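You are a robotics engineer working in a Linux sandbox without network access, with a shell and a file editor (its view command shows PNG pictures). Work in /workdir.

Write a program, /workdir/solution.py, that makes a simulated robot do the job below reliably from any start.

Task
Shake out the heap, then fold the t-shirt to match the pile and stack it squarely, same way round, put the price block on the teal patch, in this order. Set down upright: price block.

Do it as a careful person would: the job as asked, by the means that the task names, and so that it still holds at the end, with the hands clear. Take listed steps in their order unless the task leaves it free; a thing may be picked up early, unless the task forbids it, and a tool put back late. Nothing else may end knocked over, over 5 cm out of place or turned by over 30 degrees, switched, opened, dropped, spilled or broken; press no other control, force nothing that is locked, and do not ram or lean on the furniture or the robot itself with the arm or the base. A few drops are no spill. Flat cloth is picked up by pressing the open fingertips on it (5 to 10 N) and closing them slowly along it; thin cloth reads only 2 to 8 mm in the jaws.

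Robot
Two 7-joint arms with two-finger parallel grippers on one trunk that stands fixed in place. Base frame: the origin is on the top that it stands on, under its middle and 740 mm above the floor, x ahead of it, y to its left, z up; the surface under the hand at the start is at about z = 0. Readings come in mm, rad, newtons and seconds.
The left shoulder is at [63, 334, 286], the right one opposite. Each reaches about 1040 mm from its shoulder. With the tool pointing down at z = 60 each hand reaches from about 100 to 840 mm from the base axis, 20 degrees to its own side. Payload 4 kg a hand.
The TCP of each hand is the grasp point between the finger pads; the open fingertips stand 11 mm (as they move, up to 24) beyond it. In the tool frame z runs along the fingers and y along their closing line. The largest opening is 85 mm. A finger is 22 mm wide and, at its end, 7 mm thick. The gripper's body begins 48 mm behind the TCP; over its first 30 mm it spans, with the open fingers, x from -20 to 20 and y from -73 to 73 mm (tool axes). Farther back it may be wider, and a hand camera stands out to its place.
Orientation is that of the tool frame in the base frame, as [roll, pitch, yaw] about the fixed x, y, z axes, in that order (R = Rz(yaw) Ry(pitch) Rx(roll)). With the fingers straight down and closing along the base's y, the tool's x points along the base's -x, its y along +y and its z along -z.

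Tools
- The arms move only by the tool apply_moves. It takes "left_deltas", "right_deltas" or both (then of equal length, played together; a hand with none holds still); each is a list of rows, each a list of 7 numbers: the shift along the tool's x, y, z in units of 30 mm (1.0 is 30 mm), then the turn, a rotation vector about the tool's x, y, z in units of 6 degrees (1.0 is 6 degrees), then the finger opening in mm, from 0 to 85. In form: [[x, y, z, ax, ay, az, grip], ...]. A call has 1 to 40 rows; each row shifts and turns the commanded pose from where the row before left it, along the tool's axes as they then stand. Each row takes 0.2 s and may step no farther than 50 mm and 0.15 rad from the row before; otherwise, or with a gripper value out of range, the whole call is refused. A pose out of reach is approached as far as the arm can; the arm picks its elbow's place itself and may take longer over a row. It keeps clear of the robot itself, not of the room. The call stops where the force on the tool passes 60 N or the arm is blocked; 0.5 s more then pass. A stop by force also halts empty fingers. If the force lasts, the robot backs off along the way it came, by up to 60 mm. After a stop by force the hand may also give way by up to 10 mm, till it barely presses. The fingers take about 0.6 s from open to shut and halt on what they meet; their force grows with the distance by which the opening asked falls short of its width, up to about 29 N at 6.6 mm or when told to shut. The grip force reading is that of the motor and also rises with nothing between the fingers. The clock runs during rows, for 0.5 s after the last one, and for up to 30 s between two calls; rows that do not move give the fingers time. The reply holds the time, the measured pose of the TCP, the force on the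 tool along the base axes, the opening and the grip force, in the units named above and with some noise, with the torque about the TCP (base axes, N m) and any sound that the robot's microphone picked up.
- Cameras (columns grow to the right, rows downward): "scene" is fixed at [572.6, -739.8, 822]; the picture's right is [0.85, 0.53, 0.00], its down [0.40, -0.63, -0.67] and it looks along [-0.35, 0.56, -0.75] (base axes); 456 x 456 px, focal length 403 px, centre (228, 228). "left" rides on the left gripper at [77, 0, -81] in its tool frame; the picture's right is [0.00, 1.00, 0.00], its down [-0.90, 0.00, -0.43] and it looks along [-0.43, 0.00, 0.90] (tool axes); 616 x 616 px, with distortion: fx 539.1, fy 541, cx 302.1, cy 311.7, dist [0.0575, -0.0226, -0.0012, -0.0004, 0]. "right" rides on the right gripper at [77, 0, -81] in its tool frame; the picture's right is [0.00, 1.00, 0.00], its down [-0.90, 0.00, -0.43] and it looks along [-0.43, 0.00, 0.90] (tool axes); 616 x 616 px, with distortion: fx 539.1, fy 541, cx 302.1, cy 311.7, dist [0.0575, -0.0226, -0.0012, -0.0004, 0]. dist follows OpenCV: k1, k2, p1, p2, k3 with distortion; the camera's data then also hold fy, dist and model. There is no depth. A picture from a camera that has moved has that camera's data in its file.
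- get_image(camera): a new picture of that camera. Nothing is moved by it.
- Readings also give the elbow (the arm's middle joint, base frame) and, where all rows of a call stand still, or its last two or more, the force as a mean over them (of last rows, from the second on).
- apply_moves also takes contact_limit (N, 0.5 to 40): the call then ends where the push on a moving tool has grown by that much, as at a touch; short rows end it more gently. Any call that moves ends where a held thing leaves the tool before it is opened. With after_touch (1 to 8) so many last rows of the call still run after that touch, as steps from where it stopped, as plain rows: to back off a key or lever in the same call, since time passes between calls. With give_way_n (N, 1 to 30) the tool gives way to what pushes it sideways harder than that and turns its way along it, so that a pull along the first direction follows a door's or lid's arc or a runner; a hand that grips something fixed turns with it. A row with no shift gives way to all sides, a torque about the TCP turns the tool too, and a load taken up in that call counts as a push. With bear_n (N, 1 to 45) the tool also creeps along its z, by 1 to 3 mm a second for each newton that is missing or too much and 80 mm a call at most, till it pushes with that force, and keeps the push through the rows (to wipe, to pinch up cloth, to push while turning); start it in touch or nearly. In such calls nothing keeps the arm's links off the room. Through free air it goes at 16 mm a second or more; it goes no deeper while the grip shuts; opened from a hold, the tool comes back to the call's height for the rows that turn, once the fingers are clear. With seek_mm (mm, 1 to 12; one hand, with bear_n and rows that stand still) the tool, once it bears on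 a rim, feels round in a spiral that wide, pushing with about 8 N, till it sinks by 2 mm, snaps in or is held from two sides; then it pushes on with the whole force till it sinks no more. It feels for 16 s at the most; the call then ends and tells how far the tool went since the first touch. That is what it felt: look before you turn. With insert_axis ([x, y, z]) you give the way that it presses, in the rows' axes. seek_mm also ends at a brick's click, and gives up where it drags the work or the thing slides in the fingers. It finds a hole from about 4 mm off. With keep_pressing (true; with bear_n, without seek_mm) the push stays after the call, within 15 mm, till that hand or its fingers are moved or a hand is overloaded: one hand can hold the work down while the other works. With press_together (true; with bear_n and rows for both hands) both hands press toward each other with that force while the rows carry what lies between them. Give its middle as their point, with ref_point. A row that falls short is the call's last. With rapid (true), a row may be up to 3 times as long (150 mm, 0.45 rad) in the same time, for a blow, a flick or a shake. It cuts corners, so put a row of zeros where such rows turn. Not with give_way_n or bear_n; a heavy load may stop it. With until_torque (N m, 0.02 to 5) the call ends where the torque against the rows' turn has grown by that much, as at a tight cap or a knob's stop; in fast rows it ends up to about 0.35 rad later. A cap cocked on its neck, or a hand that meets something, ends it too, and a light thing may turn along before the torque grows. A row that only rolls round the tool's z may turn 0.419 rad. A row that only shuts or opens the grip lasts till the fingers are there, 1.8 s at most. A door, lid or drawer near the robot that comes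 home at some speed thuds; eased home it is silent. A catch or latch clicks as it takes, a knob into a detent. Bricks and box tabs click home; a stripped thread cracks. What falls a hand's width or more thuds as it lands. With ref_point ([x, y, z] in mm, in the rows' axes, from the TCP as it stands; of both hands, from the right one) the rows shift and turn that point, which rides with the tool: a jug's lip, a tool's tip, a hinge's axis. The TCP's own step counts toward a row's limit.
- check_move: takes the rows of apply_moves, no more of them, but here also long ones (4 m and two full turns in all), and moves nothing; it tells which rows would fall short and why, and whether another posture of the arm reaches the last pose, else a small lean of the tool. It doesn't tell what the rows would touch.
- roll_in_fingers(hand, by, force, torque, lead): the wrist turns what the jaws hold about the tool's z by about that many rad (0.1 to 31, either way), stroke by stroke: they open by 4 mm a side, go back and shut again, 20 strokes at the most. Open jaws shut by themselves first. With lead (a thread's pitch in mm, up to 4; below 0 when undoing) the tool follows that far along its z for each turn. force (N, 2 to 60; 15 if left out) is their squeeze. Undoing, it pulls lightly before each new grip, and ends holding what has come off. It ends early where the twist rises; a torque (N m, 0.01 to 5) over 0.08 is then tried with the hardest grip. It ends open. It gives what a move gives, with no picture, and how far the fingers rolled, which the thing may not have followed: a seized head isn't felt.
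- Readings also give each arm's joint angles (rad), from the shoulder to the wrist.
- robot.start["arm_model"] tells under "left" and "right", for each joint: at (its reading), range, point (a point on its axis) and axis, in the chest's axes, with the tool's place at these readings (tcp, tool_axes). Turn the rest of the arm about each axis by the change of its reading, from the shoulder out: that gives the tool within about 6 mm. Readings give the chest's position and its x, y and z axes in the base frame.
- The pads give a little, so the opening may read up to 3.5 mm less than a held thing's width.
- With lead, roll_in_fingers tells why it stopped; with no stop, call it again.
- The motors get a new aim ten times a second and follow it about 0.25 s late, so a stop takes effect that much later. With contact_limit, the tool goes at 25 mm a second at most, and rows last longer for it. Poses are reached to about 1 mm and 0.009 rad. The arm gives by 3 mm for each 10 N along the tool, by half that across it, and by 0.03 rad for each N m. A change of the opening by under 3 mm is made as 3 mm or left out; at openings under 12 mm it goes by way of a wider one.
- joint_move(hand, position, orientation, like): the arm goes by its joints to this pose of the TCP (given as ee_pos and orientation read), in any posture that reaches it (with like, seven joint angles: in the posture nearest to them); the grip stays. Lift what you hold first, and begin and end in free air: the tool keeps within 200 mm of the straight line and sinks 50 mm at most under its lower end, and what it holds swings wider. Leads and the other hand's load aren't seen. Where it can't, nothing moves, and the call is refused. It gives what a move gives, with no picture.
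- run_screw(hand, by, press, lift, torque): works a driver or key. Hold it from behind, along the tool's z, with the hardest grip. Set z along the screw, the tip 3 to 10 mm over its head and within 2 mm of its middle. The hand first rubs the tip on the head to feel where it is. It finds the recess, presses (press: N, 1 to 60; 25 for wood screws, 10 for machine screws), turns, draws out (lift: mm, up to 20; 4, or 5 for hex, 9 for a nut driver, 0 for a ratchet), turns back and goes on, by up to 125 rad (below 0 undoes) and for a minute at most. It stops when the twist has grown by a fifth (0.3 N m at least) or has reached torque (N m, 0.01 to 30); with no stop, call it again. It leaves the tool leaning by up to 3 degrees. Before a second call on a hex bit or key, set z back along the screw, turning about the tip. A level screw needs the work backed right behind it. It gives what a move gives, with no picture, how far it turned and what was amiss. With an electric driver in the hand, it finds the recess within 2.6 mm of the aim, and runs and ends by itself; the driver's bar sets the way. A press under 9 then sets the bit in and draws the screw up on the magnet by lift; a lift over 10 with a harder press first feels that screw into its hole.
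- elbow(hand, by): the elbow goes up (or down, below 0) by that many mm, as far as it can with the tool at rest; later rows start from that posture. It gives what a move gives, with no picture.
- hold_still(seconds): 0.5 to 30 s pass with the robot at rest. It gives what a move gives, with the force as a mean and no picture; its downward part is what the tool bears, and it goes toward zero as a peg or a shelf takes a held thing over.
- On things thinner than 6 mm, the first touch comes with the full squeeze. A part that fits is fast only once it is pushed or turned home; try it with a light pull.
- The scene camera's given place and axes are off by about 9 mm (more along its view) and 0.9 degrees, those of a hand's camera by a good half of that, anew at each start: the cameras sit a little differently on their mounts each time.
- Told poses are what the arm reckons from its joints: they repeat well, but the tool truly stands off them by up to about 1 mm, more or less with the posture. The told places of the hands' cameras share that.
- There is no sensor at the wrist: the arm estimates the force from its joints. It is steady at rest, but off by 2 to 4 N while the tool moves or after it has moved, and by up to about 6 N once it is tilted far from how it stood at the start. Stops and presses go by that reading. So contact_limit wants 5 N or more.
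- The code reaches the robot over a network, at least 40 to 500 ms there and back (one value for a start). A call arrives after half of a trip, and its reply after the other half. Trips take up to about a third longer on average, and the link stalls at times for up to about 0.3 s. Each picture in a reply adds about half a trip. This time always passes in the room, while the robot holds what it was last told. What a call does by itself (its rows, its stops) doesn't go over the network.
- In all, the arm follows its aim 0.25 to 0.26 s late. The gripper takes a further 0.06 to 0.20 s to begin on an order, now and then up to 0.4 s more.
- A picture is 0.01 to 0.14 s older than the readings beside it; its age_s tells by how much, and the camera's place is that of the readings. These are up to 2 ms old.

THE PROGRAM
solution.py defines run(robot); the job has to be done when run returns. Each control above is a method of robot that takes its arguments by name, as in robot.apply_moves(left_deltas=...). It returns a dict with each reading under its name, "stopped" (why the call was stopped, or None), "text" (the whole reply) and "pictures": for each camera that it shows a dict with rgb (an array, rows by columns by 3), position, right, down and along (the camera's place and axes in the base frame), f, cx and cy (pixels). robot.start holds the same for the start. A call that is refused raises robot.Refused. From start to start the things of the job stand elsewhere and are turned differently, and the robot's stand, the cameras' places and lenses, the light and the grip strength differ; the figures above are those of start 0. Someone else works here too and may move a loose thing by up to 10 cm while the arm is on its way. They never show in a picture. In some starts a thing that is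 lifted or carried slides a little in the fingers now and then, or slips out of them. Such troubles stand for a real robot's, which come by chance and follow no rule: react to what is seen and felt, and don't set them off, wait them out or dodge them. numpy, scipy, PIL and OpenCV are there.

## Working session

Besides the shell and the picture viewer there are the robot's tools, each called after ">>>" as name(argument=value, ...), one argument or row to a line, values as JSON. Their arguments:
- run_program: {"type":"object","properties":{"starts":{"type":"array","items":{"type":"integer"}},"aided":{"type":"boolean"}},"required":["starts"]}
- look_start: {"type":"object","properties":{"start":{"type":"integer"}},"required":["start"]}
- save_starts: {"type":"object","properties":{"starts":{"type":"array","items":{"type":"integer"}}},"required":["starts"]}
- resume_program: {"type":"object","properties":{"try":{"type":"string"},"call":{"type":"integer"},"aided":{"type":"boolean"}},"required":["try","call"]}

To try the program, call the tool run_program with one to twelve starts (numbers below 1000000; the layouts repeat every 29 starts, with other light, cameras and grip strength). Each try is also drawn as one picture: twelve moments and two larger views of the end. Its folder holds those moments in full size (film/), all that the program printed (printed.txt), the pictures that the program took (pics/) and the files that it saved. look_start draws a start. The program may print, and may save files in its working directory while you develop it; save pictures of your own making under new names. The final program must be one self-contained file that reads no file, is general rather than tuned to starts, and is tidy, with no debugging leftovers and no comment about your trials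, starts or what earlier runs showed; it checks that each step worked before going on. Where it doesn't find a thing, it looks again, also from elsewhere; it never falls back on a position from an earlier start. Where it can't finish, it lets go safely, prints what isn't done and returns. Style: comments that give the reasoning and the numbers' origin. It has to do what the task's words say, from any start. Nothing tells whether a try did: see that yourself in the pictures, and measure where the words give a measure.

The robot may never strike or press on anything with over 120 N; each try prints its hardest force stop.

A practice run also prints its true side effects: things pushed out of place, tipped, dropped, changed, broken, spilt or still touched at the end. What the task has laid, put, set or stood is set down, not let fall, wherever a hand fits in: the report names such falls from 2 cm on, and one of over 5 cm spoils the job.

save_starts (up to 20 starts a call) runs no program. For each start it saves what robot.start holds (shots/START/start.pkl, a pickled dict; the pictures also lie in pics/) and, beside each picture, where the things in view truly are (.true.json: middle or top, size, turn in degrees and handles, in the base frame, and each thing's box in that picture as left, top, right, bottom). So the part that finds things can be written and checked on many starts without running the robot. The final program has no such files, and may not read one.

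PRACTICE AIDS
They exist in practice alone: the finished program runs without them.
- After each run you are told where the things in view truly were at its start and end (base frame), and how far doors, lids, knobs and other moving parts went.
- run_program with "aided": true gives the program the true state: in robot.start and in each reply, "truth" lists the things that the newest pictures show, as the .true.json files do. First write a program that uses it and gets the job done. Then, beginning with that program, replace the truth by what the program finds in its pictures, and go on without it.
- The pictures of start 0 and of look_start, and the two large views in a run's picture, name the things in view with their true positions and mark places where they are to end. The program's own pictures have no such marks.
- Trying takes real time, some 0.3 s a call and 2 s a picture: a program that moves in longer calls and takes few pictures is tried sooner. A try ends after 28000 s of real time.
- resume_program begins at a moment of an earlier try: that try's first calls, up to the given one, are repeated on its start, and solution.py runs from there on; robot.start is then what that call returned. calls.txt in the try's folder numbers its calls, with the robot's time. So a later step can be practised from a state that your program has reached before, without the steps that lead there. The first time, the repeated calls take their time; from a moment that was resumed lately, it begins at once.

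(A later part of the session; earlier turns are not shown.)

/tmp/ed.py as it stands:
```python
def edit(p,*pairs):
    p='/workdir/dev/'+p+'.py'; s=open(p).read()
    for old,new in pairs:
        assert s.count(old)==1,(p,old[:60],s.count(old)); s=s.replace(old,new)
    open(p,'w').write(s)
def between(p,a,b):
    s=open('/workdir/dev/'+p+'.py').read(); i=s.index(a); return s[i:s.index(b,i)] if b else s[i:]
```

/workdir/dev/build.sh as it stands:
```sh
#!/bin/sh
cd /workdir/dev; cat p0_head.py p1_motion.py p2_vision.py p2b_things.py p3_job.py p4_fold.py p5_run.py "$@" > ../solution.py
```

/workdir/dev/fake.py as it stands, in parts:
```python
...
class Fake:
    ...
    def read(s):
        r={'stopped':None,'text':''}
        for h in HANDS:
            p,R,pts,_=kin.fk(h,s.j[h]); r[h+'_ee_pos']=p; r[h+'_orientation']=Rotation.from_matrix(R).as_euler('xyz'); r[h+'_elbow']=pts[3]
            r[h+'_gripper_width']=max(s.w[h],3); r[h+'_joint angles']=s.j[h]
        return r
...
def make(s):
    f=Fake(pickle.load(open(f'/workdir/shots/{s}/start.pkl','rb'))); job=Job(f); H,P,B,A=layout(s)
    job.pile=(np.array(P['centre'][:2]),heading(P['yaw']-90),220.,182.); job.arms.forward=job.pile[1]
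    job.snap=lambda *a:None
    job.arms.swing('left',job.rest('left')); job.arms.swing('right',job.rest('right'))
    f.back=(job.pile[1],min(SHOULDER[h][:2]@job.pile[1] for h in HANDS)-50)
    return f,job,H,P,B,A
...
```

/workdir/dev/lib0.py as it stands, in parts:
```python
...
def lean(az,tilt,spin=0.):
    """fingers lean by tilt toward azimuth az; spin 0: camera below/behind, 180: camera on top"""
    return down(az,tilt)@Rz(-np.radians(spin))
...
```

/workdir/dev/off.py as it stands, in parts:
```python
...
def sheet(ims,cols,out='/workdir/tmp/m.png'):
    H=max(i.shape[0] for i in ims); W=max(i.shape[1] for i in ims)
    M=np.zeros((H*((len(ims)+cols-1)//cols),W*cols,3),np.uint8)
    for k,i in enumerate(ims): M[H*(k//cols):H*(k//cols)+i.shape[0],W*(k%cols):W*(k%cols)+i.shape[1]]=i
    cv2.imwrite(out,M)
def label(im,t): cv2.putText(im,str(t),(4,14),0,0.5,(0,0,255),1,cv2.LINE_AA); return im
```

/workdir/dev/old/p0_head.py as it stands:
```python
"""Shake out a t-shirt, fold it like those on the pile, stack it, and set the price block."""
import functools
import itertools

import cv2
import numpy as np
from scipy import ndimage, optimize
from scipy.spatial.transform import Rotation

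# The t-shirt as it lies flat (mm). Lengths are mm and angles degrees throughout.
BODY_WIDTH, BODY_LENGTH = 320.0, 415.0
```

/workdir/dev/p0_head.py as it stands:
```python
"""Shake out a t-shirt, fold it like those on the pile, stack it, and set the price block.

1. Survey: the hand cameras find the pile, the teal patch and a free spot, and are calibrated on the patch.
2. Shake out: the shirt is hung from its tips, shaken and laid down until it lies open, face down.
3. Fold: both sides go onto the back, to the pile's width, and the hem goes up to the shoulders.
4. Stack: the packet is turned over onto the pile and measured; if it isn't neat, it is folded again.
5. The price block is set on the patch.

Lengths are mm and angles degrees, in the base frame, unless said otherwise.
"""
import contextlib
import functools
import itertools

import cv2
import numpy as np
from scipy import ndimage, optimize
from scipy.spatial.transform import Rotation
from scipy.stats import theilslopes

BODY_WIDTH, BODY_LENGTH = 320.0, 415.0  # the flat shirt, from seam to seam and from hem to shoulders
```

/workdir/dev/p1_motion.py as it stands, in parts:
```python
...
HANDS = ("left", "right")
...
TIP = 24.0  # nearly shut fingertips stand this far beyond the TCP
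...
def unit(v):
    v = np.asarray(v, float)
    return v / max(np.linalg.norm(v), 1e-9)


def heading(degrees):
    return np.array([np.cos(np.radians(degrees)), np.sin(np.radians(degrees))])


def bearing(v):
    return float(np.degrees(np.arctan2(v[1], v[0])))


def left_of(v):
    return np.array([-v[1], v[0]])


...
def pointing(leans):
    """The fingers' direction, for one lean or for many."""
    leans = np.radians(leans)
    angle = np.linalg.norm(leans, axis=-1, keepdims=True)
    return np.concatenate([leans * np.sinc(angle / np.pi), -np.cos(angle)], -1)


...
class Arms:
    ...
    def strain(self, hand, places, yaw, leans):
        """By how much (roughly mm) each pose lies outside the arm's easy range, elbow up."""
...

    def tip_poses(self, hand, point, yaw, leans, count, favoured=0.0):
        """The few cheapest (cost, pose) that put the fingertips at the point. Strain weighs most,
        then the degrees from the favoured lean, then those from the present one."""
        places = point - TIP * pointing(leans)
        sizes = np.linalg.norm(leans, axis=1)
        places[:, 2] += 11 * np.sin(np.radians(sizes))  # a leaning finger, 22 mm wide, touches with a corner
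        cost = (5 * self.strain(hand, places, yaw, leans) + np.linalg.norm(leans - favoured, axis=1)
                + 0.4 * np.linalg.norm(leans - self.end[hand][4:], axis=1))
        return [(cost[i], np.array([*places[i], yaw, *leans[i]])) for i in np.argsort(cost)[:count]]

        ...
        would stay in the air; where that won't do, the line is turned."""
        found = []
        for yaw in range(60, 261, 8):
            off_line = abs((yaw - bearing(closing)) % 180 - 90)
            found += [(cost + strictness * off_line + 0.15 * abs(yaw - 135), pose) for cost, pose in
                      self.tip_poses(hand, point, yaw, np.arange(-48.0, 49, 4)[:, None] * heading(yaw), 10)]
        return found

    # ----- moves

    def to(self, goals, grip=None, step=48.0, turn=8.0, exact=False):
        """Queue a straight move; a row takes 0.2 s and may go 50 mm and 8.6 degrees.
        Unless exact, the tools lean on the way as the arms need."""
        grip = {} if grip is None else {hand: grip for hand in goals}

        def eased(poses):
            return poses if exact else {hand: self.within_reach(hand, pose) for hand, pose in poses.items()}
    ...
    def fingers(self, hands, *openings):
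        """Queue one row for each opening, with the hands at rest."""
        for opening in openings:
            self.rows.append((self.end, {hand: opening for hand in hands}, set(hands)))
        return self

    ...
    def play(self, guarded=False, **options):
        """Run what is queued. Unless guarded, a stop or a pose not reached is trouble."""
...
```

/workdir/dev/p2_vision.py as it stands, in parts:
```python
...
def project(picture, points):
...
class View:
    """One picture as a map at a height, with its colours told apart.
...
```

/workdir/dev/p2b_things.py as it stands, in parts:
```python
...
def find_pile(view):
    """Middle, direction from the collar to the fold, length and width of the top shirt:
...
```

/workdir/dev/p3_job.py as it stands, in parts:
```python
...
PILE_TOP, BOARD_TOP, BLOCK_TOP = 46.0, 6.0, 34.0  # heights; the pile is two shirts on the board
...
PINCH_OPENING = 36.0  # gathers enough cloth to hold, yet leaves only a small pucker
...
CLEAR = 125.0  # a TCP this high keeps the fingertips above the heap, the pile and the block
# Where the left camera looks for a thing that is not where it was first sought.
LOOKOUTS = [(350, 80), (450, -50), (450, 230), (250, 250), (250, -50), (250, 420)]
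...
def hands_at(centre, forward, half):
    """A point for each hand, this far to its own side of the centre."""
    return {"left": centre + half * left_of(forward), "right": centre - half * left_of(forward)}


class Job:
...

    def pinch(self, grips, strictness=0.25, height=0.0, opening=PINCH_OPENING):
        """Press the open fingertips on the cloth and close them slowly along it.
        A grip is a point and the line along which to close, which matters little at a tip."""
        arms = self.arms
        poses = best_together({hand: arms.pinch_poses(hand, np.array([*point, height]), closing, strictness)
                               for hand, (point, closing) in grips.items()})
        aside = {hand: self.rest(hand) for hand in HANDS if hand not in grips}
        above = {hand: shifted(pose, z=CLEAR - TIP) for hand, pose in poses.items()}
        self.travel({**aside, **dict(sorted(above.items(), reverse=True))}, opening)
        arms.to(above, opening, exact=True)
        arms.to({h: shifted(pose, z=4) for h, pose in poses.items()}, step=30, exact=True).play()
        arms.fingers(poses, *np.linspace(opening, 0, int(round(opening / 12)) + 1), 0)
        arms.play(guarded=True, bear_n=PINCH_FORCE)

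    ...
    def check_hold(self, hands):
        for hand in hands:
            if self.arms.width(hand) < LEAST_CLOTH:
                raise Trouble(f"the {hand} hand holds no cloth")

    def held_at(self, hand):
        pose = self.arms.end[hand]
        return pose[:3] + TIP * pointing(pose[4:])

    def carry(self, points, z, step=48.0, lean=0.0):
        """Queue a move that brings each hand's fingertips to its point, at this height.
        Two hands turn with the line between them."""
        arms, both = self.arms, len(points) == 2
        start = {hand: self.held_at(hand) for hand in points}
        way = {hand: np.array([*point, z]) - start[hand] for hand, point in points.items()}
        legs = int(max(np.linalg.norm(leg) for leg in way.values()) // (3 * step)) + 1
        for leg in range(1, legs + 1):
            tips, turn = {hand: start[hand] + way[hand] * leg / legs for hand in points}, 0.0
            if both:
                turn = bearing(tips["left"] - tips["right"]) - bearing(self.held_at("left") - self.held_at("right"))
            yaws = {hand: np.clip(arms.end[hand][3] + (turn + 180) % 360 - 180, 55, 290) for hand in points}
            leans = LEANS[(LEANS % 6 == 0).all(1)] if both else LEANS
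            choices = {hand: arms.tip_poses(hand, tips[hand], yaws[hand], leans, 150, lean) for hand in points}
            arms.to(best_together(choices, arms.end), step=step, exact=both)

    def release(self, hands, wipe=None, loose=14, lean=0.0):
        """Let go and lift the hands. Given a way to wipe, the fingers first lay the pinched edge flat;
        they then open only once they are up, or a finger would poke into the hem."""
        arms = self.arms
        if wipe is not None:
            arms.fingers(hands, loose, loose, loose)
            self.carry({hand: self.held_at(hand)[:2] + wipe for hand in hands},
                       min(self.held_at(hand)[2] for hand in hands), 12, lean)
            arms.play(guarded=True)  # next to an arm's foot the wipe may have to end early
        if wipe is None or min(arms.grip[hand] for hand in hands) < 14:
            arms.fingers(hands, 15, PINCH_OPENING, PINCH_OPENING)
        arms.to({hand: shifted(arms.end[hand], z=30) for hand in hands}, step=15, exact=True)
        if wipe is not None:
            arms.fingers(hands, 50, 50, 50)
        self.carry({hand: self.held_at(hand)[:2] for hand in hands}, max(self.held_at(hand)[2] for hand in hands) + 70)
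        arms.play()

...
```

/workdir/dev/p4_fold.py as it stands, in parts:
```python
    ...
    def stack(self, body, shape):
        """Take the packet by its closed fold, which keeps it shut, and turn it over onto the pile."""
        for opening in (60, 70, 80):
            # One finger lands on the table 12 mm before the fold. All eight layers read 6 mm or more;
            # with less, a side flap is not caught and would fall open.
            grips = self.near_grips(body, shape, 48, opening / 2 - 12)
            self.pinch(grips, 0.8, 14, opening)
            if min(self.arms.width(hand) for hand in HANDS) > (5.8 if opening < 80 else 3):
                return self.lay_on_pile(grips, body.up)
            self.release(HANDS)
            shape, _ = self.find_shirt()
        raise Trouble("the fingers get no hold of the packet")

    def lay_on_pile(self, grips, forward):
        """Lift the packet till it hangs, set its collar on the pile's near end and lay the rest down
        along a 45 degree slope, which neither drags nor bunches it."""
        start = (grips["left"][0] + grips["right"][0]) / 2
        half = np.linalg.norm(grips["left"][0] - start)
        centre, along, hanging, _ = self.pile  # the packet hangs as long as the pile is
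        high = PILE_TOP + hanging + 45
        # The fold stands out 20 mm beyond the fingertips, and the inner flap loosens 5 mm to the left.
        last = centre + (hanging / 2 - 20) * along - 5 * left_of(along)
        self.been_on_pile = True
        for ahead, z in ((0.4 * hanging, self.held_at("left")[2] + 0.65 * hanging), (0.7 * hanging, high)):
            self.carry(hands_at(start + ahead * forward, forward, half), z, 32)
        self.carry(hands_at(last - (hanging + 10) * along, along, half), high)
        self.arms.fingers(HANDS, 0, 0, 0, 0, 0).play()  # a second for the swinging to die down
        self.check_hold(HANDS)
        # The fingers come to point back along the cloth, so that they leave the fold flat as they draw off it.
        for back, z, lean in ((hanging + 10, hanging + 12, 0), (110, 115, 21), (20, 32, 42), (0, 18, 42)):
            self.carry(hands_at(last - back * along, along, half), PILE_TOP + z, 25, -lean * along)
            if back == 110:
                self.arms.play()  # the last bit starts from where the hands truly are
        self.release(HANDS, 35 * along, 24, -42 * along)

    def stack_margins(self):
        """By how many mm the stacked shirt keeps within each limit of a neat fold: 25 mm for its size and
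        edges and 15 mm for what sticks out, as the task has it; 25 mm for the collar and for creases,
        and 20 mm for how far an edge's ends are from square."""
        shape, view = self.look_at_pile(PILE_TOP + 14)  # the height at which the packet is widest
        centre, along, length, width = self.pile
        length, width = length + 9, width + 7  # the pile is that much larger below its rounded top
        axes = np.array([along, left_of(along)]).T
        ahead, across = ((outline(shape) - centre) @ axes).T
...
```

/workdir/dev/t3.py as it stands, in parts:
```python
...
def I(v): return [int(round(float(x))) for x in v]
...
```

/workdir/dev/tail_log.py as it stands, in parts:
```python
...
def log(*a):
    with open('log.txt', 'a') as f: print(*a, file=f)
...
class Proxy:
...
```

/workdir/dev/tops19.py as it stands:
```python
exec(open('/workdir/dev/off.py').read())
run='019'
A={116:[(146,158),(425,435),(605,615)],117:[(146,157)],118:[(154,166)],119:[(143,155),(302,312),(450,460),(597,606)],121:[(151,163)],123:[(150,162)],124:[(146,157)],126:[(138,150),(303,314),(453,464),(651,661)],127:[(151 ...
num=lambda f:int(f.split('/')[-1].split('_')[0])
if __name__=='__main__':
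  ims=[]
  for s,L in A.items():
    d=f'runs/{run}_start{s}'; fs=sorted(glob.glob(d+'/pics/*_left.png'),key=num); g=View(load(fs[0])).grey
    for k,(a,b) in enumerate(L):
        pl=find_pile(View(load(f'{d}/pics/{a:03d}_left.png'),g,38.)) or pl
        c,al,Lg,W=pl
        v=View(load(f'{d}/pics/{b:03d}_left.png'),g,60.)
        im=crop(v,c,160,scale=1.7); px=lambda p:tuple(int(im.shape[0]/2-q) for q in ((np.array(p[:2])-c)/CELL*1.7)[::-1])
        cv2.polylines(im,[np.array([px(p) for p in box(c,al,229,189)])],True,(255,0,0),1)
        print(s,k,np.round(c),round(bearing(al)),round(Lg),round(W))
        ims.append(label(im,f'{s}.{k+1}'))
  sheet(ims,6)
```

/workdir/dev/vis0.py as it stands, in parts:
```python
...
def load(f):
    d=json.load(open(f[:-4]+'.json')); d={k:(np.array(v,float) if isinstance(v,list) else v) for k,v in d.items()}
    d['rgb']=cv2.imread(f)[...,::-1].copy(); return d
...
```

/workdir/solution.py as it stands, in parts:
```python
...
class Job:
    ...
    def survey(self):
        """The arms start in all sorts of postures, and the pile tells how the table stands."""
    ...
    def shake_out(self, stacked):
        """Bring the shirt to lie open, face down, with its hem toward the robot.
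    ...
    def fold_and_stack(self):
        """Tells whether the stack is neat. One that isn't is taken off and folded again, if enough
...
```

```bash
cd /workdir; cat > dev/t10.py <<'EOF'
exec(open('/workdir/dev/fake.py').read())
import sys
for s in map(int,sys.argv[1:]):
    f,job,H,P,B,A=make(s)
    job.edge=B['centre'][0]+56; job.edge=524 if job.edge<540 else 570 if job.edge<585 else 624
    job.spot=np.array([max(136,job.edge-405),P['centre'][1]-388])
    if s==10: job.spot,job.edge=np.array([248.,-204]),724
    c,al=job.pile[:2]
    start=job.spot+[215,0]; up=np.array([1.,0])
    grips={h:(p,up) for h,p in hands_at(start,up,48).items()}
    job.been_on_pile=False
    job.pinch(grips,0.8,14,60)
    rows=[]
    def show():
        e=job.arms.end; d=unit((job.held_at('left')-job.held_at('right'))[:2])
        rows.append([(e[h][3],e[h][4:]@-left_of(d),e[h][4:]@d) for h in HANDS])
    show()
    car=job.carry
    def carry(*a,**k):
        car(*a,**k); show()
    job.carry=carry
    job.lay_on_pile(grips,up); R=np.round(rows).astype(int)[:8]
    print(f'{s:2}',np.round(c),f'{bearing(al):3.0f}','yaw',R[0,:,0],R[-1,:,0],'side L',R[:,0,2],'R',R[:,1,2],'along L',R[[4,7],0,1],'R',R[[4,7],1,1],[i for i in f.issues if 'elbow' not in i])
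EOF
nproc; for g in "0 1 2 3 4 5 6" "7 8 9 10 11 12 13" "14 15 16 17 18 19 20 21" "22 23 24 25 26 27 28"; do python3 dev/t10.py $g > "/tmp/t10_${g%% *}.txt" & done; wait; cat /tmp/t10_0.txt /tmp/t10_7.txt /tmp/t10_14.txt /tmp/t10_22.txt
```

```text
2
 0 [344. 122.]   2 yaw [260  92] [262  94] side L [ -8 -12 -18   7   7  -5  -5  -5] R [4 0 0 6 6 7 7 7] along L [-36 -42] R [ -6 -36] []
 1 [240. -24.]  -1 yaw [260  92] [259  91] side L [-12 -18 -30  12  12   0  -1  -1] R [ 0  0  0 11 11 12 11 11] along L [-18 -42] R [-54 -36] []
 2 [342. -28.]  -2 yaw [260  92] [258  90] side L [-20 -24 -36   6   6  -1  -1  -1] R [ 0  0  0 11 11 11 11 11] along L [ -6 -42] R [-36 -36] []
 3 [341. -10.]   4 yaw [260  92] [264  96] side L [-16 -24 -36   7   7  -5  -3  -3] R [ 0  0  0 14 14  8  8  8] along L [-12 -42] R [-35 -35] []
 4 [344.  36.]  -5 yaw [260  92] [255  87] side L [ -8 -18 -30  -3  -9  -8  -9  -9] R [ 4  0  0  9 -1  4  2  2] along L [-29 -35] R [-12 -42] []
 5 [342. 140.]   5 yaw [260  92] [265  97] side L [ -8  -6 -18   4   4 -10  -8  -2] R [4 6 0 1 1 2 3 9] along L [-42 -42] R [ -6 -35] []
 6 [343.  19.]  -2 yaw [260  92] [258  90] side L [-12 -18 -30  12  12  -1  -1  -1] R [ 0  0  0 17 17 11 11 11] along L [-12 -42] R [-37 -36] []
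 7 [340. 123.]  -5 yaw [260  92] [255  87] side L [ -8 -12 -18   3   3  -2  -4  -4] R [ 4  0  0 10 10 10  9  9] along L [-36 -42] R [-19 -37] []
 8 [350.   3.]   2 yaw [260  92] [262  94] side L [-16 -24 -30  12  12  -5  -5  -5] R [ 0  0  0 13 13  7  7  7] along L [  0 -42] R [-30 -36] []
 9 [252.   0.]   0 yaw [260  92] [260  92] side L [ -8 -18 -30   6   6   0   0   0] R [ 4  0  0 12 12 12 12 12] along L [-30 -42] R [-48 -36] []
10 [178. 158.]  51 yaw [260  92] [290 143] side L [-12 -12 -18  12  12   4   1  -4] R [ 0  0  0  1  1 10  7  3] along L [-71 -43] R [ -8 -25] []
11 [341. 142.]   0 yaw [260  92] [260  92] side L [ -8  -6 -18   6   6  -6   0   0] R [ 4  6  0 12 12  6 12 12] along L [-36 -42] R [-12 -36] []
12 [343. -59.]  -7 yaw [92 92] [85 85] side L [-24 -36 -36  -1  -1  -2 -10 -10] R [12  0  0 37 37 37 31 31] along L [-12 -35] R [-41 -40] []
13 [249.  29.]   2 yaw [260  92] [262  94] side L [ -8 -12 -24  19  19   1  -5  -5] R [ 4  0  0 26 26 13  7  7] along L [-17 -42] R [-47 -36] []
14 [248. -34.]  -1 yaw [260  92] [259  91] side L [-12 -24 -30  12   6   0  -7  -7] R [ 0  0  0 11 11  5  5  5] along L [-18 -36] R [-48 -42] []
15 [347.  49.]  -2 yaw [260  92] [258  90] side L [ -8 -12 -24   5   5  -1  -1  -1] R [ 4  0  0 17 17 11 11 11] along L [-24 -42] R [-31 -36] []
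16 [351.   9.]   1 yaw [260  92] [261  93] side L [-12 -18 -30  12  12   0   1   1] R [ 0  0  0 13 13 12 13 13] along L [ -6 -42] R [-36 -36] []
17 [341. 142.]   0 yaw [260  92] [260  92] side L [ -8  -6 -18   6   6  -6   0   0] R [ 4  6  0 12 12  6 12 12] along L [-36 -42] R [-12 -36] []
18 [239. -21.]   2 yaw [260  92] [262  94] side L [-12 -18 -30   7   7   1  -5  -5] R [ 0  0  0  8 14 13  7  7] along L [-24 -42] R [-48 -36] []
19 [354. 132.]   1 yaw [260  92] [261  93] side L [ -8 -12 -18   1   1  -6  -5  -5] R [4 0 0 6 6 6 7 7] along L [-36 -42] R [ -6 -36] []
20 [290.  34.]  -1 yaw [260  92] [259  91] side L [ -8 -12 -24  18  18   0  -1  -1] R [ 4  0  0 23 23 12 11 11] along L [-12 -42] R [-42 -36] []
21 [247.  64.]  -2 yaw [260  92] [258  90] side L [ -8 -12 -24  23  23  -1  -1  -1] R [ 4  0  0 28 28 11 11 11] along L [-19 -42] R [-49 -36] []
22 [338. 132.]   3 yaw [260  92] [263  95] side L [ -8 -12 -18   8   8  -5  -4  -4] R [4 0 0 6 6 7 8 8] along L [-36 -42] R [ -6 -36] []
23 [342.  24.]   1 yaw [260  92] [261  93] side L [-12 -18 -30  12  12   0   1   1] R [ 0  0  0 19 19 12 13 13] along L [-12 -42] R [-30 -36] []
24 [344. 247.]  -3 yaw [260  92] [257  89] side L [ -8  -6 -12  -2  -2  -1  -2  -2] R [ 4  6  0 11 11 11 10 10] along L [-42 -42] R [-25 -31] []
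25 [347. 112.]   3 yaw [260  92] [263  95] side L [ -8 -12 -18  -4  -4  -5  -4  -4] R [4 0 0 0 0 7 8 8] along L [-36 -42] R [ -6 -36] []
26 [351. -61.]  -2 yaw [92 92] [90 90] side L [-24 -36 -36  -7  -7  -7 -13 -13] R [12  0  0 29 29 29 29 29] along L [-18 -36] R [-43 -43] []
27 [291.  98.]  -4 yaw [260  92] [256  88] side L [ -8  -6 -18  -9  -3  -8  -8  -8] R [ 4  6  0 10  4  5  3  3] along L [-42 -35] R [-24 -42] []
28 [344. 116.]  -4 yaw [260  92] [256  88] side L [ -8 -12 -18   3   3  -2  -3  -3] R [ 4  0  0 11 11  5  9  9] along L [-36 -42] R [-13 -37] []
```

```bash
cd /workdir; cat > dev/t11.py <<'EOF'
__name__='x'
exec(open('/workdir/dev/tops19.py').read())
ims=[]
for tag in '116.1 118.1 119.2 119.4 128.2 130.1 127.1 126.4'.split():
    s,k=map(int,tag.split('.')); a,b=A[s][k-1]; d=f'runs/019_start{s}'
    pl=find_pile(View(load(f'{d}/pics/{a:03d}_left.png'),None,38.))
    p=load(f'{d}/pics/{b:03d}_left.png')
    side=1 if s not in (127,126) else -1
    c=pl[0]+side*75*left_of(pl[1])-15*pl[1]
    u=np.arange(-110,110,.4); v=np.arange(-80,80,.4)
    P=c-u[:,None,None]*pl[1]-v[None,:,None]*left_of(pl[1])
    px=project(p,np.dstack([P,np.full(P.shape[:2],55.)])).astype(np.float32)
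    im=cv2.remap(p['rgb'][...,::-1].copy(),px[...,0],px[...,1],cv2.INTER_CUBIC)
    ims.append(label(im,tag))
sheet(ims,4)
EOF
python3 dev/t11.py; ls runs/019_start118/film runs/019_start130/film
```

```text
runs/019_start118/film:
00_0s.png
01_22s.png
02_45s.png
03_66s.png
04_92s.png
05_115s.png
06_151s.png
07_186s.png
08_237s.png
09_288s.png
10_371s.png
11_436s.png

runs/019_start130/film:
00_0s.png
01_39s.png
02_64s.png
03_107s.png
04_188s.png
05_261s.png
06_327s.png
07_460s.png
08_648s.png
09_848s.png
10_945s.png
11_1094s.png
```

View /workdir/tmp/m.png

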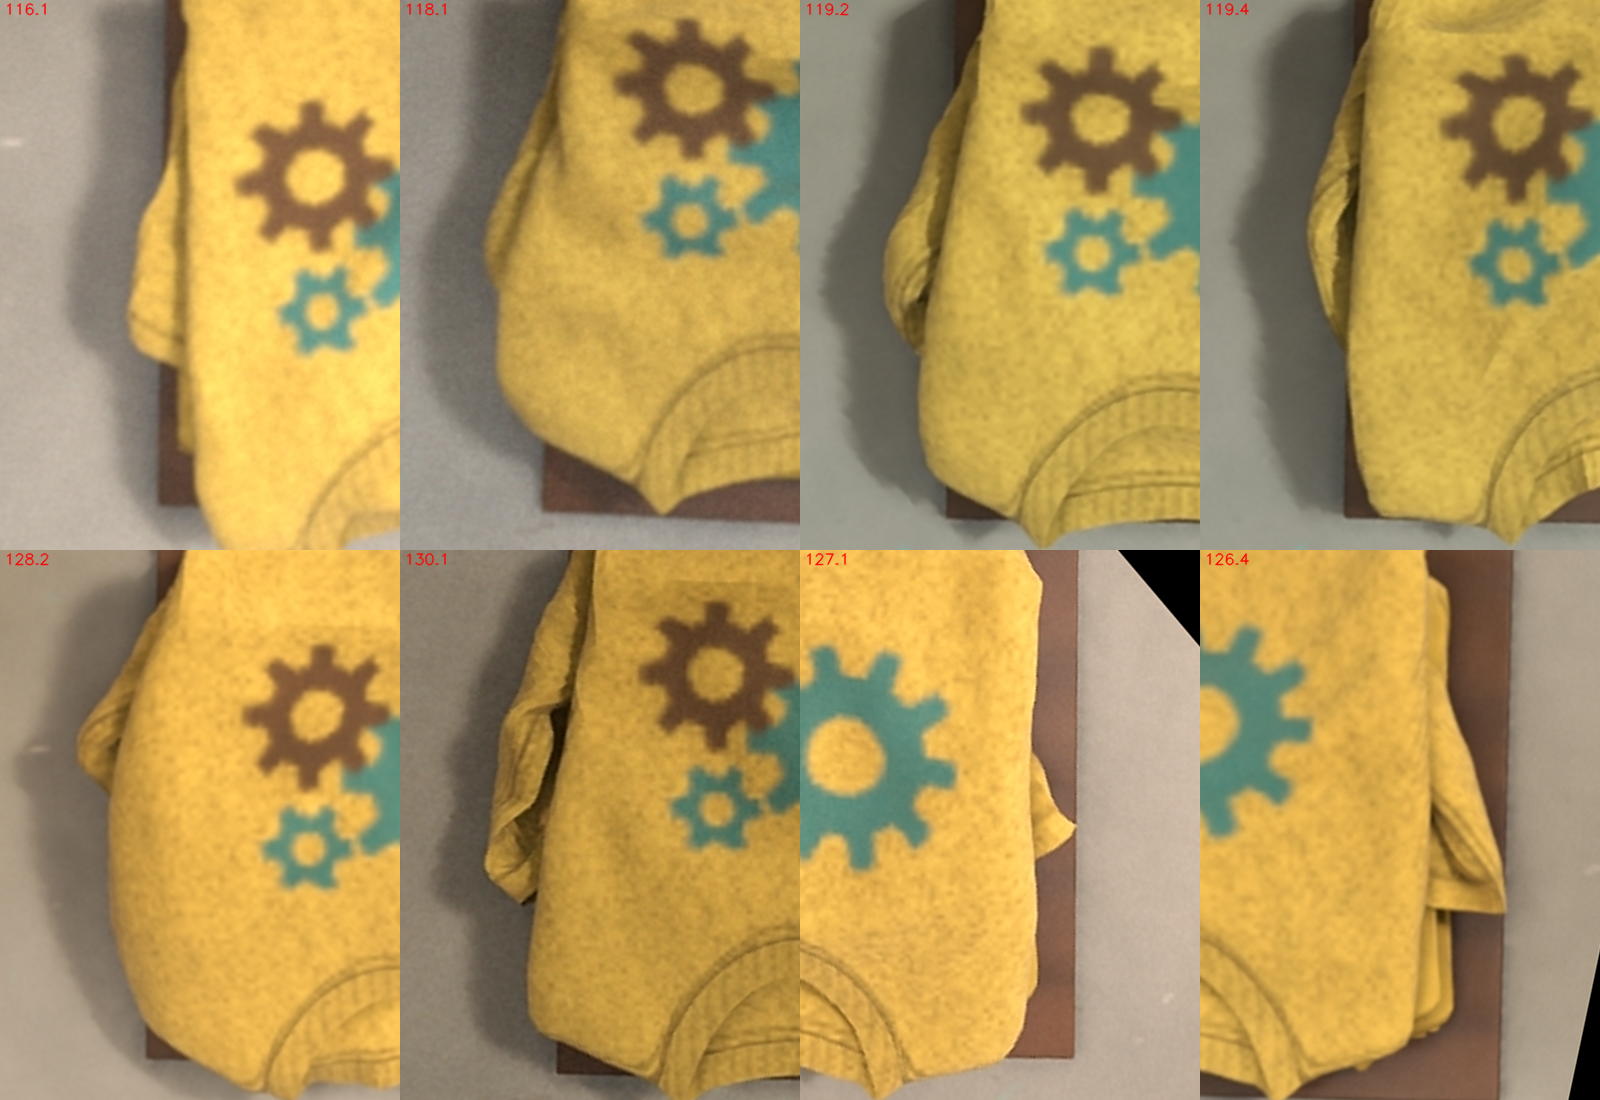

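```bash
cd /workdir; cat /tmp/ed.py; cat dev/seq19.py | head -30; ls -la --time-style=full-iso runs/019_start*/calls.txt runs/018_start*/calls.txt | cut -c30-; for d in runs/018_start*; do echo $d $(tail -1 $d/calls.txt | cut -c1-80); done; cat dev/tail_log.py
```

```text
def edit(p,*pairs):
    p='/workdir/dev/'+p+'.py'; s=open(p).read()
    for old,new in pairs:
        assert s.count(old)==1,(p,old[:60],s.count(old)); s=s.replace(old,new)
    open(p,'w').write(s)
def between(p,a,b):
    s=open('/workdir/dev/'+p+'.py').read(); i=s.index(a); return s[i:s.index(b,i)] if b else s[i:]
import sys
__name__='x'
exec(open('/workdir/dev/tops19.py').read())
ims=[]
for tag in sys.argv[2:]:
    s,k=map(int,tag.split('.')); a,b=A[s][k-1]; lo=A[s][k-2][1] if k>1 else 45; d=f'runs/019_start{s}'
    rs=sorted(glob.glob(d+'/pics/*_right.png'),key=num); g=View(load(rs[1])).grey
    pl=find_pile(View(load(f'{d}/pics/{a:03d}_left.png'),None,38.))
    c=np.array([pl[0][0]+30,pl[0][1]-390]) if s!=126 else np.array([450,-220])
    for f in [f for f in rs if lo<num(f)<a][(7 if k>1 else 0):-3][(0 if k>1 else 3):]:
        ims.append(label(crop(View(load(f),g),c,330,scale=0.48),f'{tag} {num(f)}'))
    while len(ims)%int(sys.argv[1]): ims.append(np.zeros_like(ims[0]))
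sheet(ims,int(sys.argv[1]))
4 1970-01-01 00:00:00.000000000 +0000 runs/018_start13/calls.txt
2 1970-01-01 00:00:00.000000000 +0000 runs/018_start15/calls.txt
6 1970-01-01 00:00:00.000000000 +0000 runs/018_start18/calls.txt
9 1970-01-01 00:00:00.000000000 +0000 runs/018_start19/calls.txt
9 1970-01-01 00:00:00.000000000 +0000 runs/018_start20/calls.txt
6 1970-01-01 00:00:00.000000000 +0000 runs/018_start21/calls.txt
5 1970-01-01 00:00:00.000000000 +0000 runs/018_start23/calls.txt
5 1970-01-01 00:00:00.000000000 +0000 runs/018_start25/calls.txt
6 1970-01-01 00:00:00.000000000 +0000 runs/018_start28/calls.txt
7 1970-01-01 00:00:00.000000000 +0000 runs/018_start4/calls.txt
3 1970-01-01 00:00:00.000000000 +0000 runs/018_start6/calls.txt
3 1970-01-01 00:00:00.000000000 +0000 runs/018_start9/calls.txt
7 1970-01-01 00:00:00.000000000 +0000 runs/019_start116/calls.txt
7 1970-01-01 00:00:00.000000000 +0000 runs/019_start117/calls.txt
9 1970-01-01 00:00:00.000000000 +0000 runs/019_start118/calls.txt
8 1970-01-01 00:00:00.000000000 +0000 runs/019_start119/calls.txt
5 1970-01-01 00:00:00.000000000 +0000 runs/019_start121/calls.txt
2 1970-01-01 00:00:00.000000000 +0000 runs/019_start123/calls.txt
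3 1970-01-01 00:00:00.000000000 +0000 runs/019_start124/calls.txt
1 1970-01-01 00:00:00.000000000 +0000 runs/019_start126/calls.txt
7 1970-01-01 00:00:00.000000000 +0000 runs/019_start127/calls.txt
7 1970-01-01 00:00:00.000000000 +0000 runs/019_start128/calls.txt
1 1970-01-01 00:00:00.000000000 +0000 runs/019_start130/calls.txt
4 1970-01-01 00:00:00.000000000 +0000 runs/019_start132/calls.txt
runs/018_start13 137 400.0 s apply_moves
runs/018_start15 140 461.2 s apply_moves
runs/018_start18 138 401.6 s apply_moves
runs/018_start19 140 391.2 s apply_moves
runs/018_start20 148 501.1 s apply_moves
runs/018_start21 143 441.5 s apply_moves
runs/018_start23 137 419.7 s apply_moves
runs/018_start25 135 411.9 s apply_moves
runs/018_start28 129 363.5 s apply_moves
runs/018_start4 134 369.6 s apply_moves
runs/018_start6 151 510.0 s apply_moves
runs/018_start9 155 491.0 s apply_moves


# ======================= development only =======================
import time as _time, os as _os
_T0 = _time.time()
def log(*a):
    with open('log.txt', 'a') as f: print(*a, file=f)
def I(v): return [int(round(float(x))) for x in v]
class Proxy:
    def __init__(s, r):
        s.r, s.start, s.Refused, s.n, s.truth, s.pics = r, r.start, r.Refused, 0, r.start.get('truth'), 0
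    def thing(s, name):
        return [t for t in s.truth or [] if name in t['name']]
    def __getattr__(s, name):
        def call(**kw):
            import sys
            who = [f.f_code.co_name for f in (sys._getframe(k) for k in range(1, 6) if k < len(__import__('inspect').stack(0)))
                   if f.f_code.co_name not in ('_call', 'play')][:2]
            rep = getattr(s.r, name)(**kw)
            if name != 'check_move': s.n += 1
            n = len(kw.get('left_deltas') or kw.get('right_deltas') or [])
            o = {k: v for k, v in kw.items() if 'deltas' not in k and k not in ('position','orientation','like')}
            parts = []
            if 'left_ee_pos' in rep:
                for h in HANDS:
                    if h + '_deltas' in kw or name != 'apply_moves':
                        a = Arms.__new__(Arms); a.pose = {}; a._take(rep)
                        parts.append(f"{h[0].upper()}{I(a.pose[h])} f{I(rep[h + '_force'])} w={rep[h + '_gripper_width']} e{int(rep[h + '_elbow'][2])}")
            extra = [l[:160] for l in rep.get('text', '').split('\n') if l and ':' not in l[:26] and 'allow a turn' not in l and not l.startswith('stopped') and l != 'taken' and 'so far' not in l]
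            log(f"#{s.n} [{_time.time() - _T0:4.0f}s t={rep.get('time')}] {'<'.join(who)} {n or name} {o or ''} {(rep.get('stopped') or '')[:90]}", *parts, *extra)
            if rep.get('truth'):
                s.truth = rep['truth']
                for t in s.truth:
                    if 'neck' in t and name == 'get_image':
                        log('      ', [I(c) for c in t['own_corners']], 'neck', I(t['neck']), 'open', t['lies_open'], 'top', t['top_z'])
            return rep
        return call
```

```bash
cd /workdir; for p in p0_head p1_motion p2_vision p2b_things p3_job p4_fold p5_run; do cp dev/$p.py dev/old/${p}_020.py; done
cat > /tmp/e1.py <<'EOF'
exec(open('/tmp/ed.py').read())
edit('p1_motion',(between('p1_motion','    def tip_poses','    # ----- moves'),'''    def tip_poses(self, hand, point, yaw, leans, count, favoured=None):
        """The few cheapest (cost, pose) that put the fingertips at the point. Strain weighs most, then
        the degrees from upright, then those from the present lean. A favoured lean takes the place of
        upright, and straying from it about the closing line, which twists what is held, weighs more."""
        places, stray = point - TIP * pointing(leans), leans if favoured is None else leans - favoured
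        sizes = np.linalg.norm(leans if favoured is None else favoured, axis=-1)
        places[:, 2] += 11 * np.sin(np.radians(sizes))  # a leaning finger, 22 mm wide, touches with a corner
        cost = (5 * self.strain(hand, places, yaw, leans) + np.linalg.norm(stray, axis=1)
                + 0.4 * np.linalg.norm(leans - self.end[hand][4:], axis=1))
        if favoured is not None:
            cost += 2.5 * np.abs(stray @ heading(yaw))
        return [(cost[i], np.array([*places[i], yaw, *leans[i]])) for i in np.argsort(cost)[:count]]

    def pinch_poses(self, hand, point, closing, strictness, turn=0.0):
        """Choices for closing along a line, from which the hand can still turn that far to the left.
        The tool may lean only about that line, or one fingertip would stay in the air; where that
        won't do, the line is turned."""
        found = []
        for yaw in range(60, min(261, 276 - int(turn)), 8):
            off_line = abs((yaw - bearing(closing)) % 180 - 90)
            found += [(cost + strictness * off_line + 0.15 * abs(yaw - 135), pose) for cost, pose in
                      self.tip_poses(hand, point, yaw, np.arange(-48.0, 49, 4)[:, None] * heading(yaw), 10)]
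        return found

'''))
edit('p3_job',
 ("def pinch(self, grips, strictness=0.25, height=0.0, opening=PINCH_OPENING):","def pinch(self, grips, strictness=0.25, height=0.0, opening=PINCH_OPENING, turn=0.0):"),
 ("np.array([*point, height]), closing, strictness)\n","np.array([*point, height]), closing, strictness, turn)\n"),
 ("def carry(self, points, z, step=48.0, lean=0.0):","def carry(self, points, z, step=48.0, favoured=NO_LEANS):"),
 ("            choices = {hand: arms.tip_poses(hand, tips[hand], yaws[hand], leans, 150, lean) for hand in points}\n",
  "            choices = {h: arms.tip_poses(h, tips[h], yaws[h], leans, 150, favoured[h]) for h in points}\n"),
 ("def release(self, hands, wipe=None, loose=14, lean=0.0):","def release(self, hands, wipe=None, loose=14, favoured=NO_LEANS):"),
 ("for hand in hands), 12, lean)","for hand in hands), 12, favoured)"),
 ("# Where the left camera looks for","NO_LEANS = dict.fromkeys(HANDS)  # none that either hand should favour\n# Where the left camera looks for"))
edit('p4_fold',
 ("self.pinch(grips, 0.8, 14, opening)","self.pinch(grips, 0.8, 14, opening, bearing(self.pile[1]) - bearing(body.up))"),
 (between('p4_fold',"        self.been_on_pile = True","    def stack_margins"),'''        # Each hand keeps the sideways lean that it pinched with, or it would shear the packet's halves.
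        splay = {hand: self.arms.end[hand][4:] @ left_of(forward) for hand in HANDS}

        def leans(direction, back=0):
            return {hand: splay[hand] * left_of(direction) - back * direction for hand in HANDS}

        def bring(place, direction, z, step, back=0):
            self.carry(hands_at(place, direction, half), z, step, leans(direction, back))

        self.been_on_pile = True
        bring(start + 0.4 * hanging * forward, forward, self.held_at("left")[2] + 0.65 * hanging, 32)
        clear, above = start + 0.55 * hanging * forward, last - (hanging + 10) * along
        bring(clear, forward, hanging + 25, 32)
        bring(clear + (above - clear) / 3, unit(2 * forward + along), high, 32)  # high up before the pile comes
        bring(above, along, high, 32, 21)
        self.arms.fingers(HANDS, 0, 0, 0, 0, 0).play()  # a second for the swinging to die down
        self.check_hold(HANDS)
        # The fingers come to point back along the cloth, so that they leave the fold flat as they draw off it.
        for short, z, back in ((hanging + 10, hanging + 9, 21), (110, 114, 30), (20, 32, 42), (0, 18, 42)):
            bring(last - short * along, along, PILE_TOP + z, 25, back)
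            if short == 110:
                self.arms.play()  # the last bit starts from where the hands truly are
        self.release(HANDS, 35 * along, 24, leans(along, 42))

'''))
EOF
python3 /tmp/e1.py; sh dev/build.sh
python3 - <<'EOF'
s=open('/workdir/dev/t10.py').read()
s=s.replace("job.pinch(grips,0.8,14,60)","job.pinch(grips,0.8,14,60,bearing(al))").replace("[:8]","[:9]").replace("R[[4,7],0,1]","R[[3,5,8],0,1]").replace("R[[4,7],1,1]","R[[3,5,8],1,1]").replace("[i for i in f.issues","round(f.mingap),round(f.minback),[i for i in f.issues")
open('/workdir/dev/t10.py','w').write(s)
EOF
for g in "0 1 2 3 4 5 10 12" "13 14 20 21 24 26 27 9"; do python3 dev/t10.py $g > "/tmp/t10_${g%% *}.txt" & done; wait; cat /tmp/t10_0.txt /tmp/t10_13.txt
```

```text
 0 [344. 122.]   2 yaw [260  92] [262  94] side L [ -8  -6 -12  -6  -5  -5  -5 -11 -11] R [4 6 6 6 7 7 7 1 7] along L [  0 -36 -36] R [  0 -18 -42] 25 12 []
 1 [240. -24.]  -1 yaw [260  92] [259  91] side L [-12 -18 -18 -12 -13 -13 -13 -13 -13] R [ 0  0  0  0 -1 -1 -1 -1 -1] along L [  0 -48 -36] R [-18 -42 -42] 23 7 []
 2 [342. -28.]  -2 yaw [260  92] [258  90] side L [-20 -24 -24 -18 -19 -19 -19 -19 -19] R [ 0  0  0  0 -1 -1 -1 -1 -1] along L [  0 -29 -41] R [ -6 -30 -42] 33 11 []
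 3 [341. -10.]   4 yaw [260  92] [264  96] side L [-16 -18 -24 -18 -10 -16 -16 -15 -15] R [0 0 0 0 2 2 2 3 3] along L [  6 -31 -43] R [ -6 -24 -36] 26 11 []
 4 [344.  36.]  -5 yaw [260  92] [255  87] side L [ -8 -12 -12  -6  -9  -9  -9  -9  -9] R [4 6 6 6 4 4 3 2 2] along L [  0 -29 -35] R [ -6 -24 -42] 25 11 []
 5 [342. 140.]   5 yaw [260  92] [265  97] side L [ -8  -6 -12  -6  -2  -2  -9  -8  -8] R [4 6 6 6 2 2 3 3 3] along L [  0 -42 -43] R [  0 -18 -30] 20 12 []
10 [178. 158.]  51 yaw [100  92] [151 143] side L [-24 -24 -24 -25  13  16 -17 -25 -25] R [12 12 12 13 10 14 11 11 11] along L [ -1 -75 -50] R [ -2 -11 -24] 24 11 []
12 [343. -59.]  -7 yaw [92 92] [85 85] side L [-24 -24 -24 -24 -22 -27 -27 -29 -29] R [12 12 12 12 12 13 14 13 13] along L [  1 -27 -39] R [ -6 -38 -44] 21 14 []
13 [249.  29.]   2 yaw [260  92] [262  94] side L [ -8 -12 -12  -6  -4  -5  -5 -11 -11] R [4 6 6 6 7 7 7 1 1] along L [  0 -42 -36] R [-18 -36 -42] 23 11 []
14 [248. -34.]  -1 yaw [260  92] [259  91] side L [-12 -18 -18 -12 -13 -13 -13 -13 -13] R [ 0  0  0  0 -1 -1 -1 -1 -1] along L [  0 -42 -36] R [-18 -48 -42] 26 8 []
20 [290.  34.]  -1 yaw [260  92] [259  91] side L [ -8 -12 -12  -6  -7  -7  -7  -7  -7] R [4 6 6 6 5 5 5 5 5] along L [  0 -36 -42] R [-12 -30 -36] 26 9 []
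21 [247.  64.]  -2 yaw [260  92] [258  90] side L [ -8  -6 -12  -6  -2  -2  -7  -7  -7] R [4 6 6 6 5 5 5 5 5] along L [  0 -48 -42] R [-18 -30 -36] 17 8 []
24 [344. 247.]  -3 yaw [260  92] [257  89] side L [-8 -6 -6 -6 -2 -2 -8 -8 -8] R [ 4  6  6  6 11 11  4  5  5] along L [  0 -42 -42] R [  0 -25 -24] 26 12 []
26 [351. -61.]  -2 yaw [92 92] [90 90] side L [-24 -24 -24 -24 -25 -25 -25 -25 -25] R [12 12 12 12 11 11 11 11 11] along L [  0 -29 -29] R [  0 -42 -42] 19 14 []
27 [291.  98.]  -4 yaw [260  92] [256  88] side L [ -8  -6 -12  -6  -3  -3  -8  -9  -9] R [4 6 6 6 4 4 4 3 3] along L [  0 -42 -41] R [-12 -24 -36] 26 10 []
 9 [252.   0.]   0 yaw [260  92] [260  92] side L [ -8 -12 -12  -6  -6  -6  -6  -6  -6] R [4 6 6 6 6 6 6 6 6] along L [  0 -36 -42] R [-18 -42 -36] 25 8 []
```

```bash
cd /workdir; python3 - <<'EOF'
exec(open('/tmp/ed.py').read())
edit('p4_fold',("(hanging + 10, hanging + 9, 21)","(hanging + 10, hanging + 12, 21)"))
EOF
cat > dev/tail_one.py <<'EOF'

import pickle as _pk
class Late(BaseException): pass
class OneJob(Job):
    limit = 530
    def find_shirt(s, *a, **k):
        if s.arms.reading["time"] > s.limit: raise Late()
        r = super().find_shirt(*a, **k)
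        log("   == shirt", s.robot.n, I(s.shirt_at), "rounds_left", s.rounds_left)
        return r
    def sleeve_by_print(s, *a):
        r = super().sleeve_by_print(*a)
        if r: log("   == sleeve_by_print", I(r[0]))
        return r
    def lay_on_pile(s, *a):
        check = s.check_hold
        def seen(hands):
            check(hands)
            for c in ("left", "right", "scene"):
                p = s.robot.get_image(camera=c)["pictures"][c]
                cv2.imwrite(f"hang_{c}.png", p["rgb"][..., ::-1])
        s.check_hold = seen
        try: super().lay_on_pile(*a)
        finally: del s.check_hold
    def look_at_pile(s, height):
        shape, view = super().look_at_pile(height)
        _pk.dump((view.picture, view.grey, s.pile, s.pile_print), open(f"pile{height:.0f}.pkl", "wb"))
        return shape, view
    def stack_margins(s):
        m = super().stack_margins()
        print("t", s.arms.reading["time"], "rounds", 42 - s.rounds_left, {k: round(float(v)) for k, v in m.items()})
        _pk.dump(s.robot.truth, open("truth.pkl", "wb"))
        cv2.imwrite("stack_scene.png", s.robot.get_image(camera="scene")["pictures"]["scene"]["rgb"][..., ::-1])
        s.limit = 465
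        if s.arms.reading["time"] < 430:
            s.shake_out(True); print("open again at", s.arms.reading["time"])
        raise Late()
def run(robot):
    robot.start["truth"]
    job = OneJob(Proxy(robot))
    try:
        job.survey(); job.fold_and_stack()
    except Late:
        pass
    raise RuntimeError("partial test: one attempt only")
EOF
sh dev/build.sh; (ALL=1 python3 dev/t3.py 10 12 & ALL=1 python3 dev/t3.py 0 1; wait) 2>&1 | tail -20; sh dev/build.sh tail_log.py tail_one.py; python3 -c "
import runpy; m=runpy.run_path('solution.py'); print(m['run'])"
```

```text
0 gap 19@stack back 4@hem leans [[262, -36, -6], [94, -42, 6]] cpu 12 []
1 gap 22@across back -39@look leans [[259, -36, -12], [91, -42, 0]] cpu 13 []
10 gap 25@stack back -13@off leans [[151, -12, -54], [143, -24, -12]] cpu 16 []
12 gap 19@stack back 8@off leans [[85, -36, -30], [85, -42, 6]] cpu 13 []
<function run at 0x7f3da99605e0>
```

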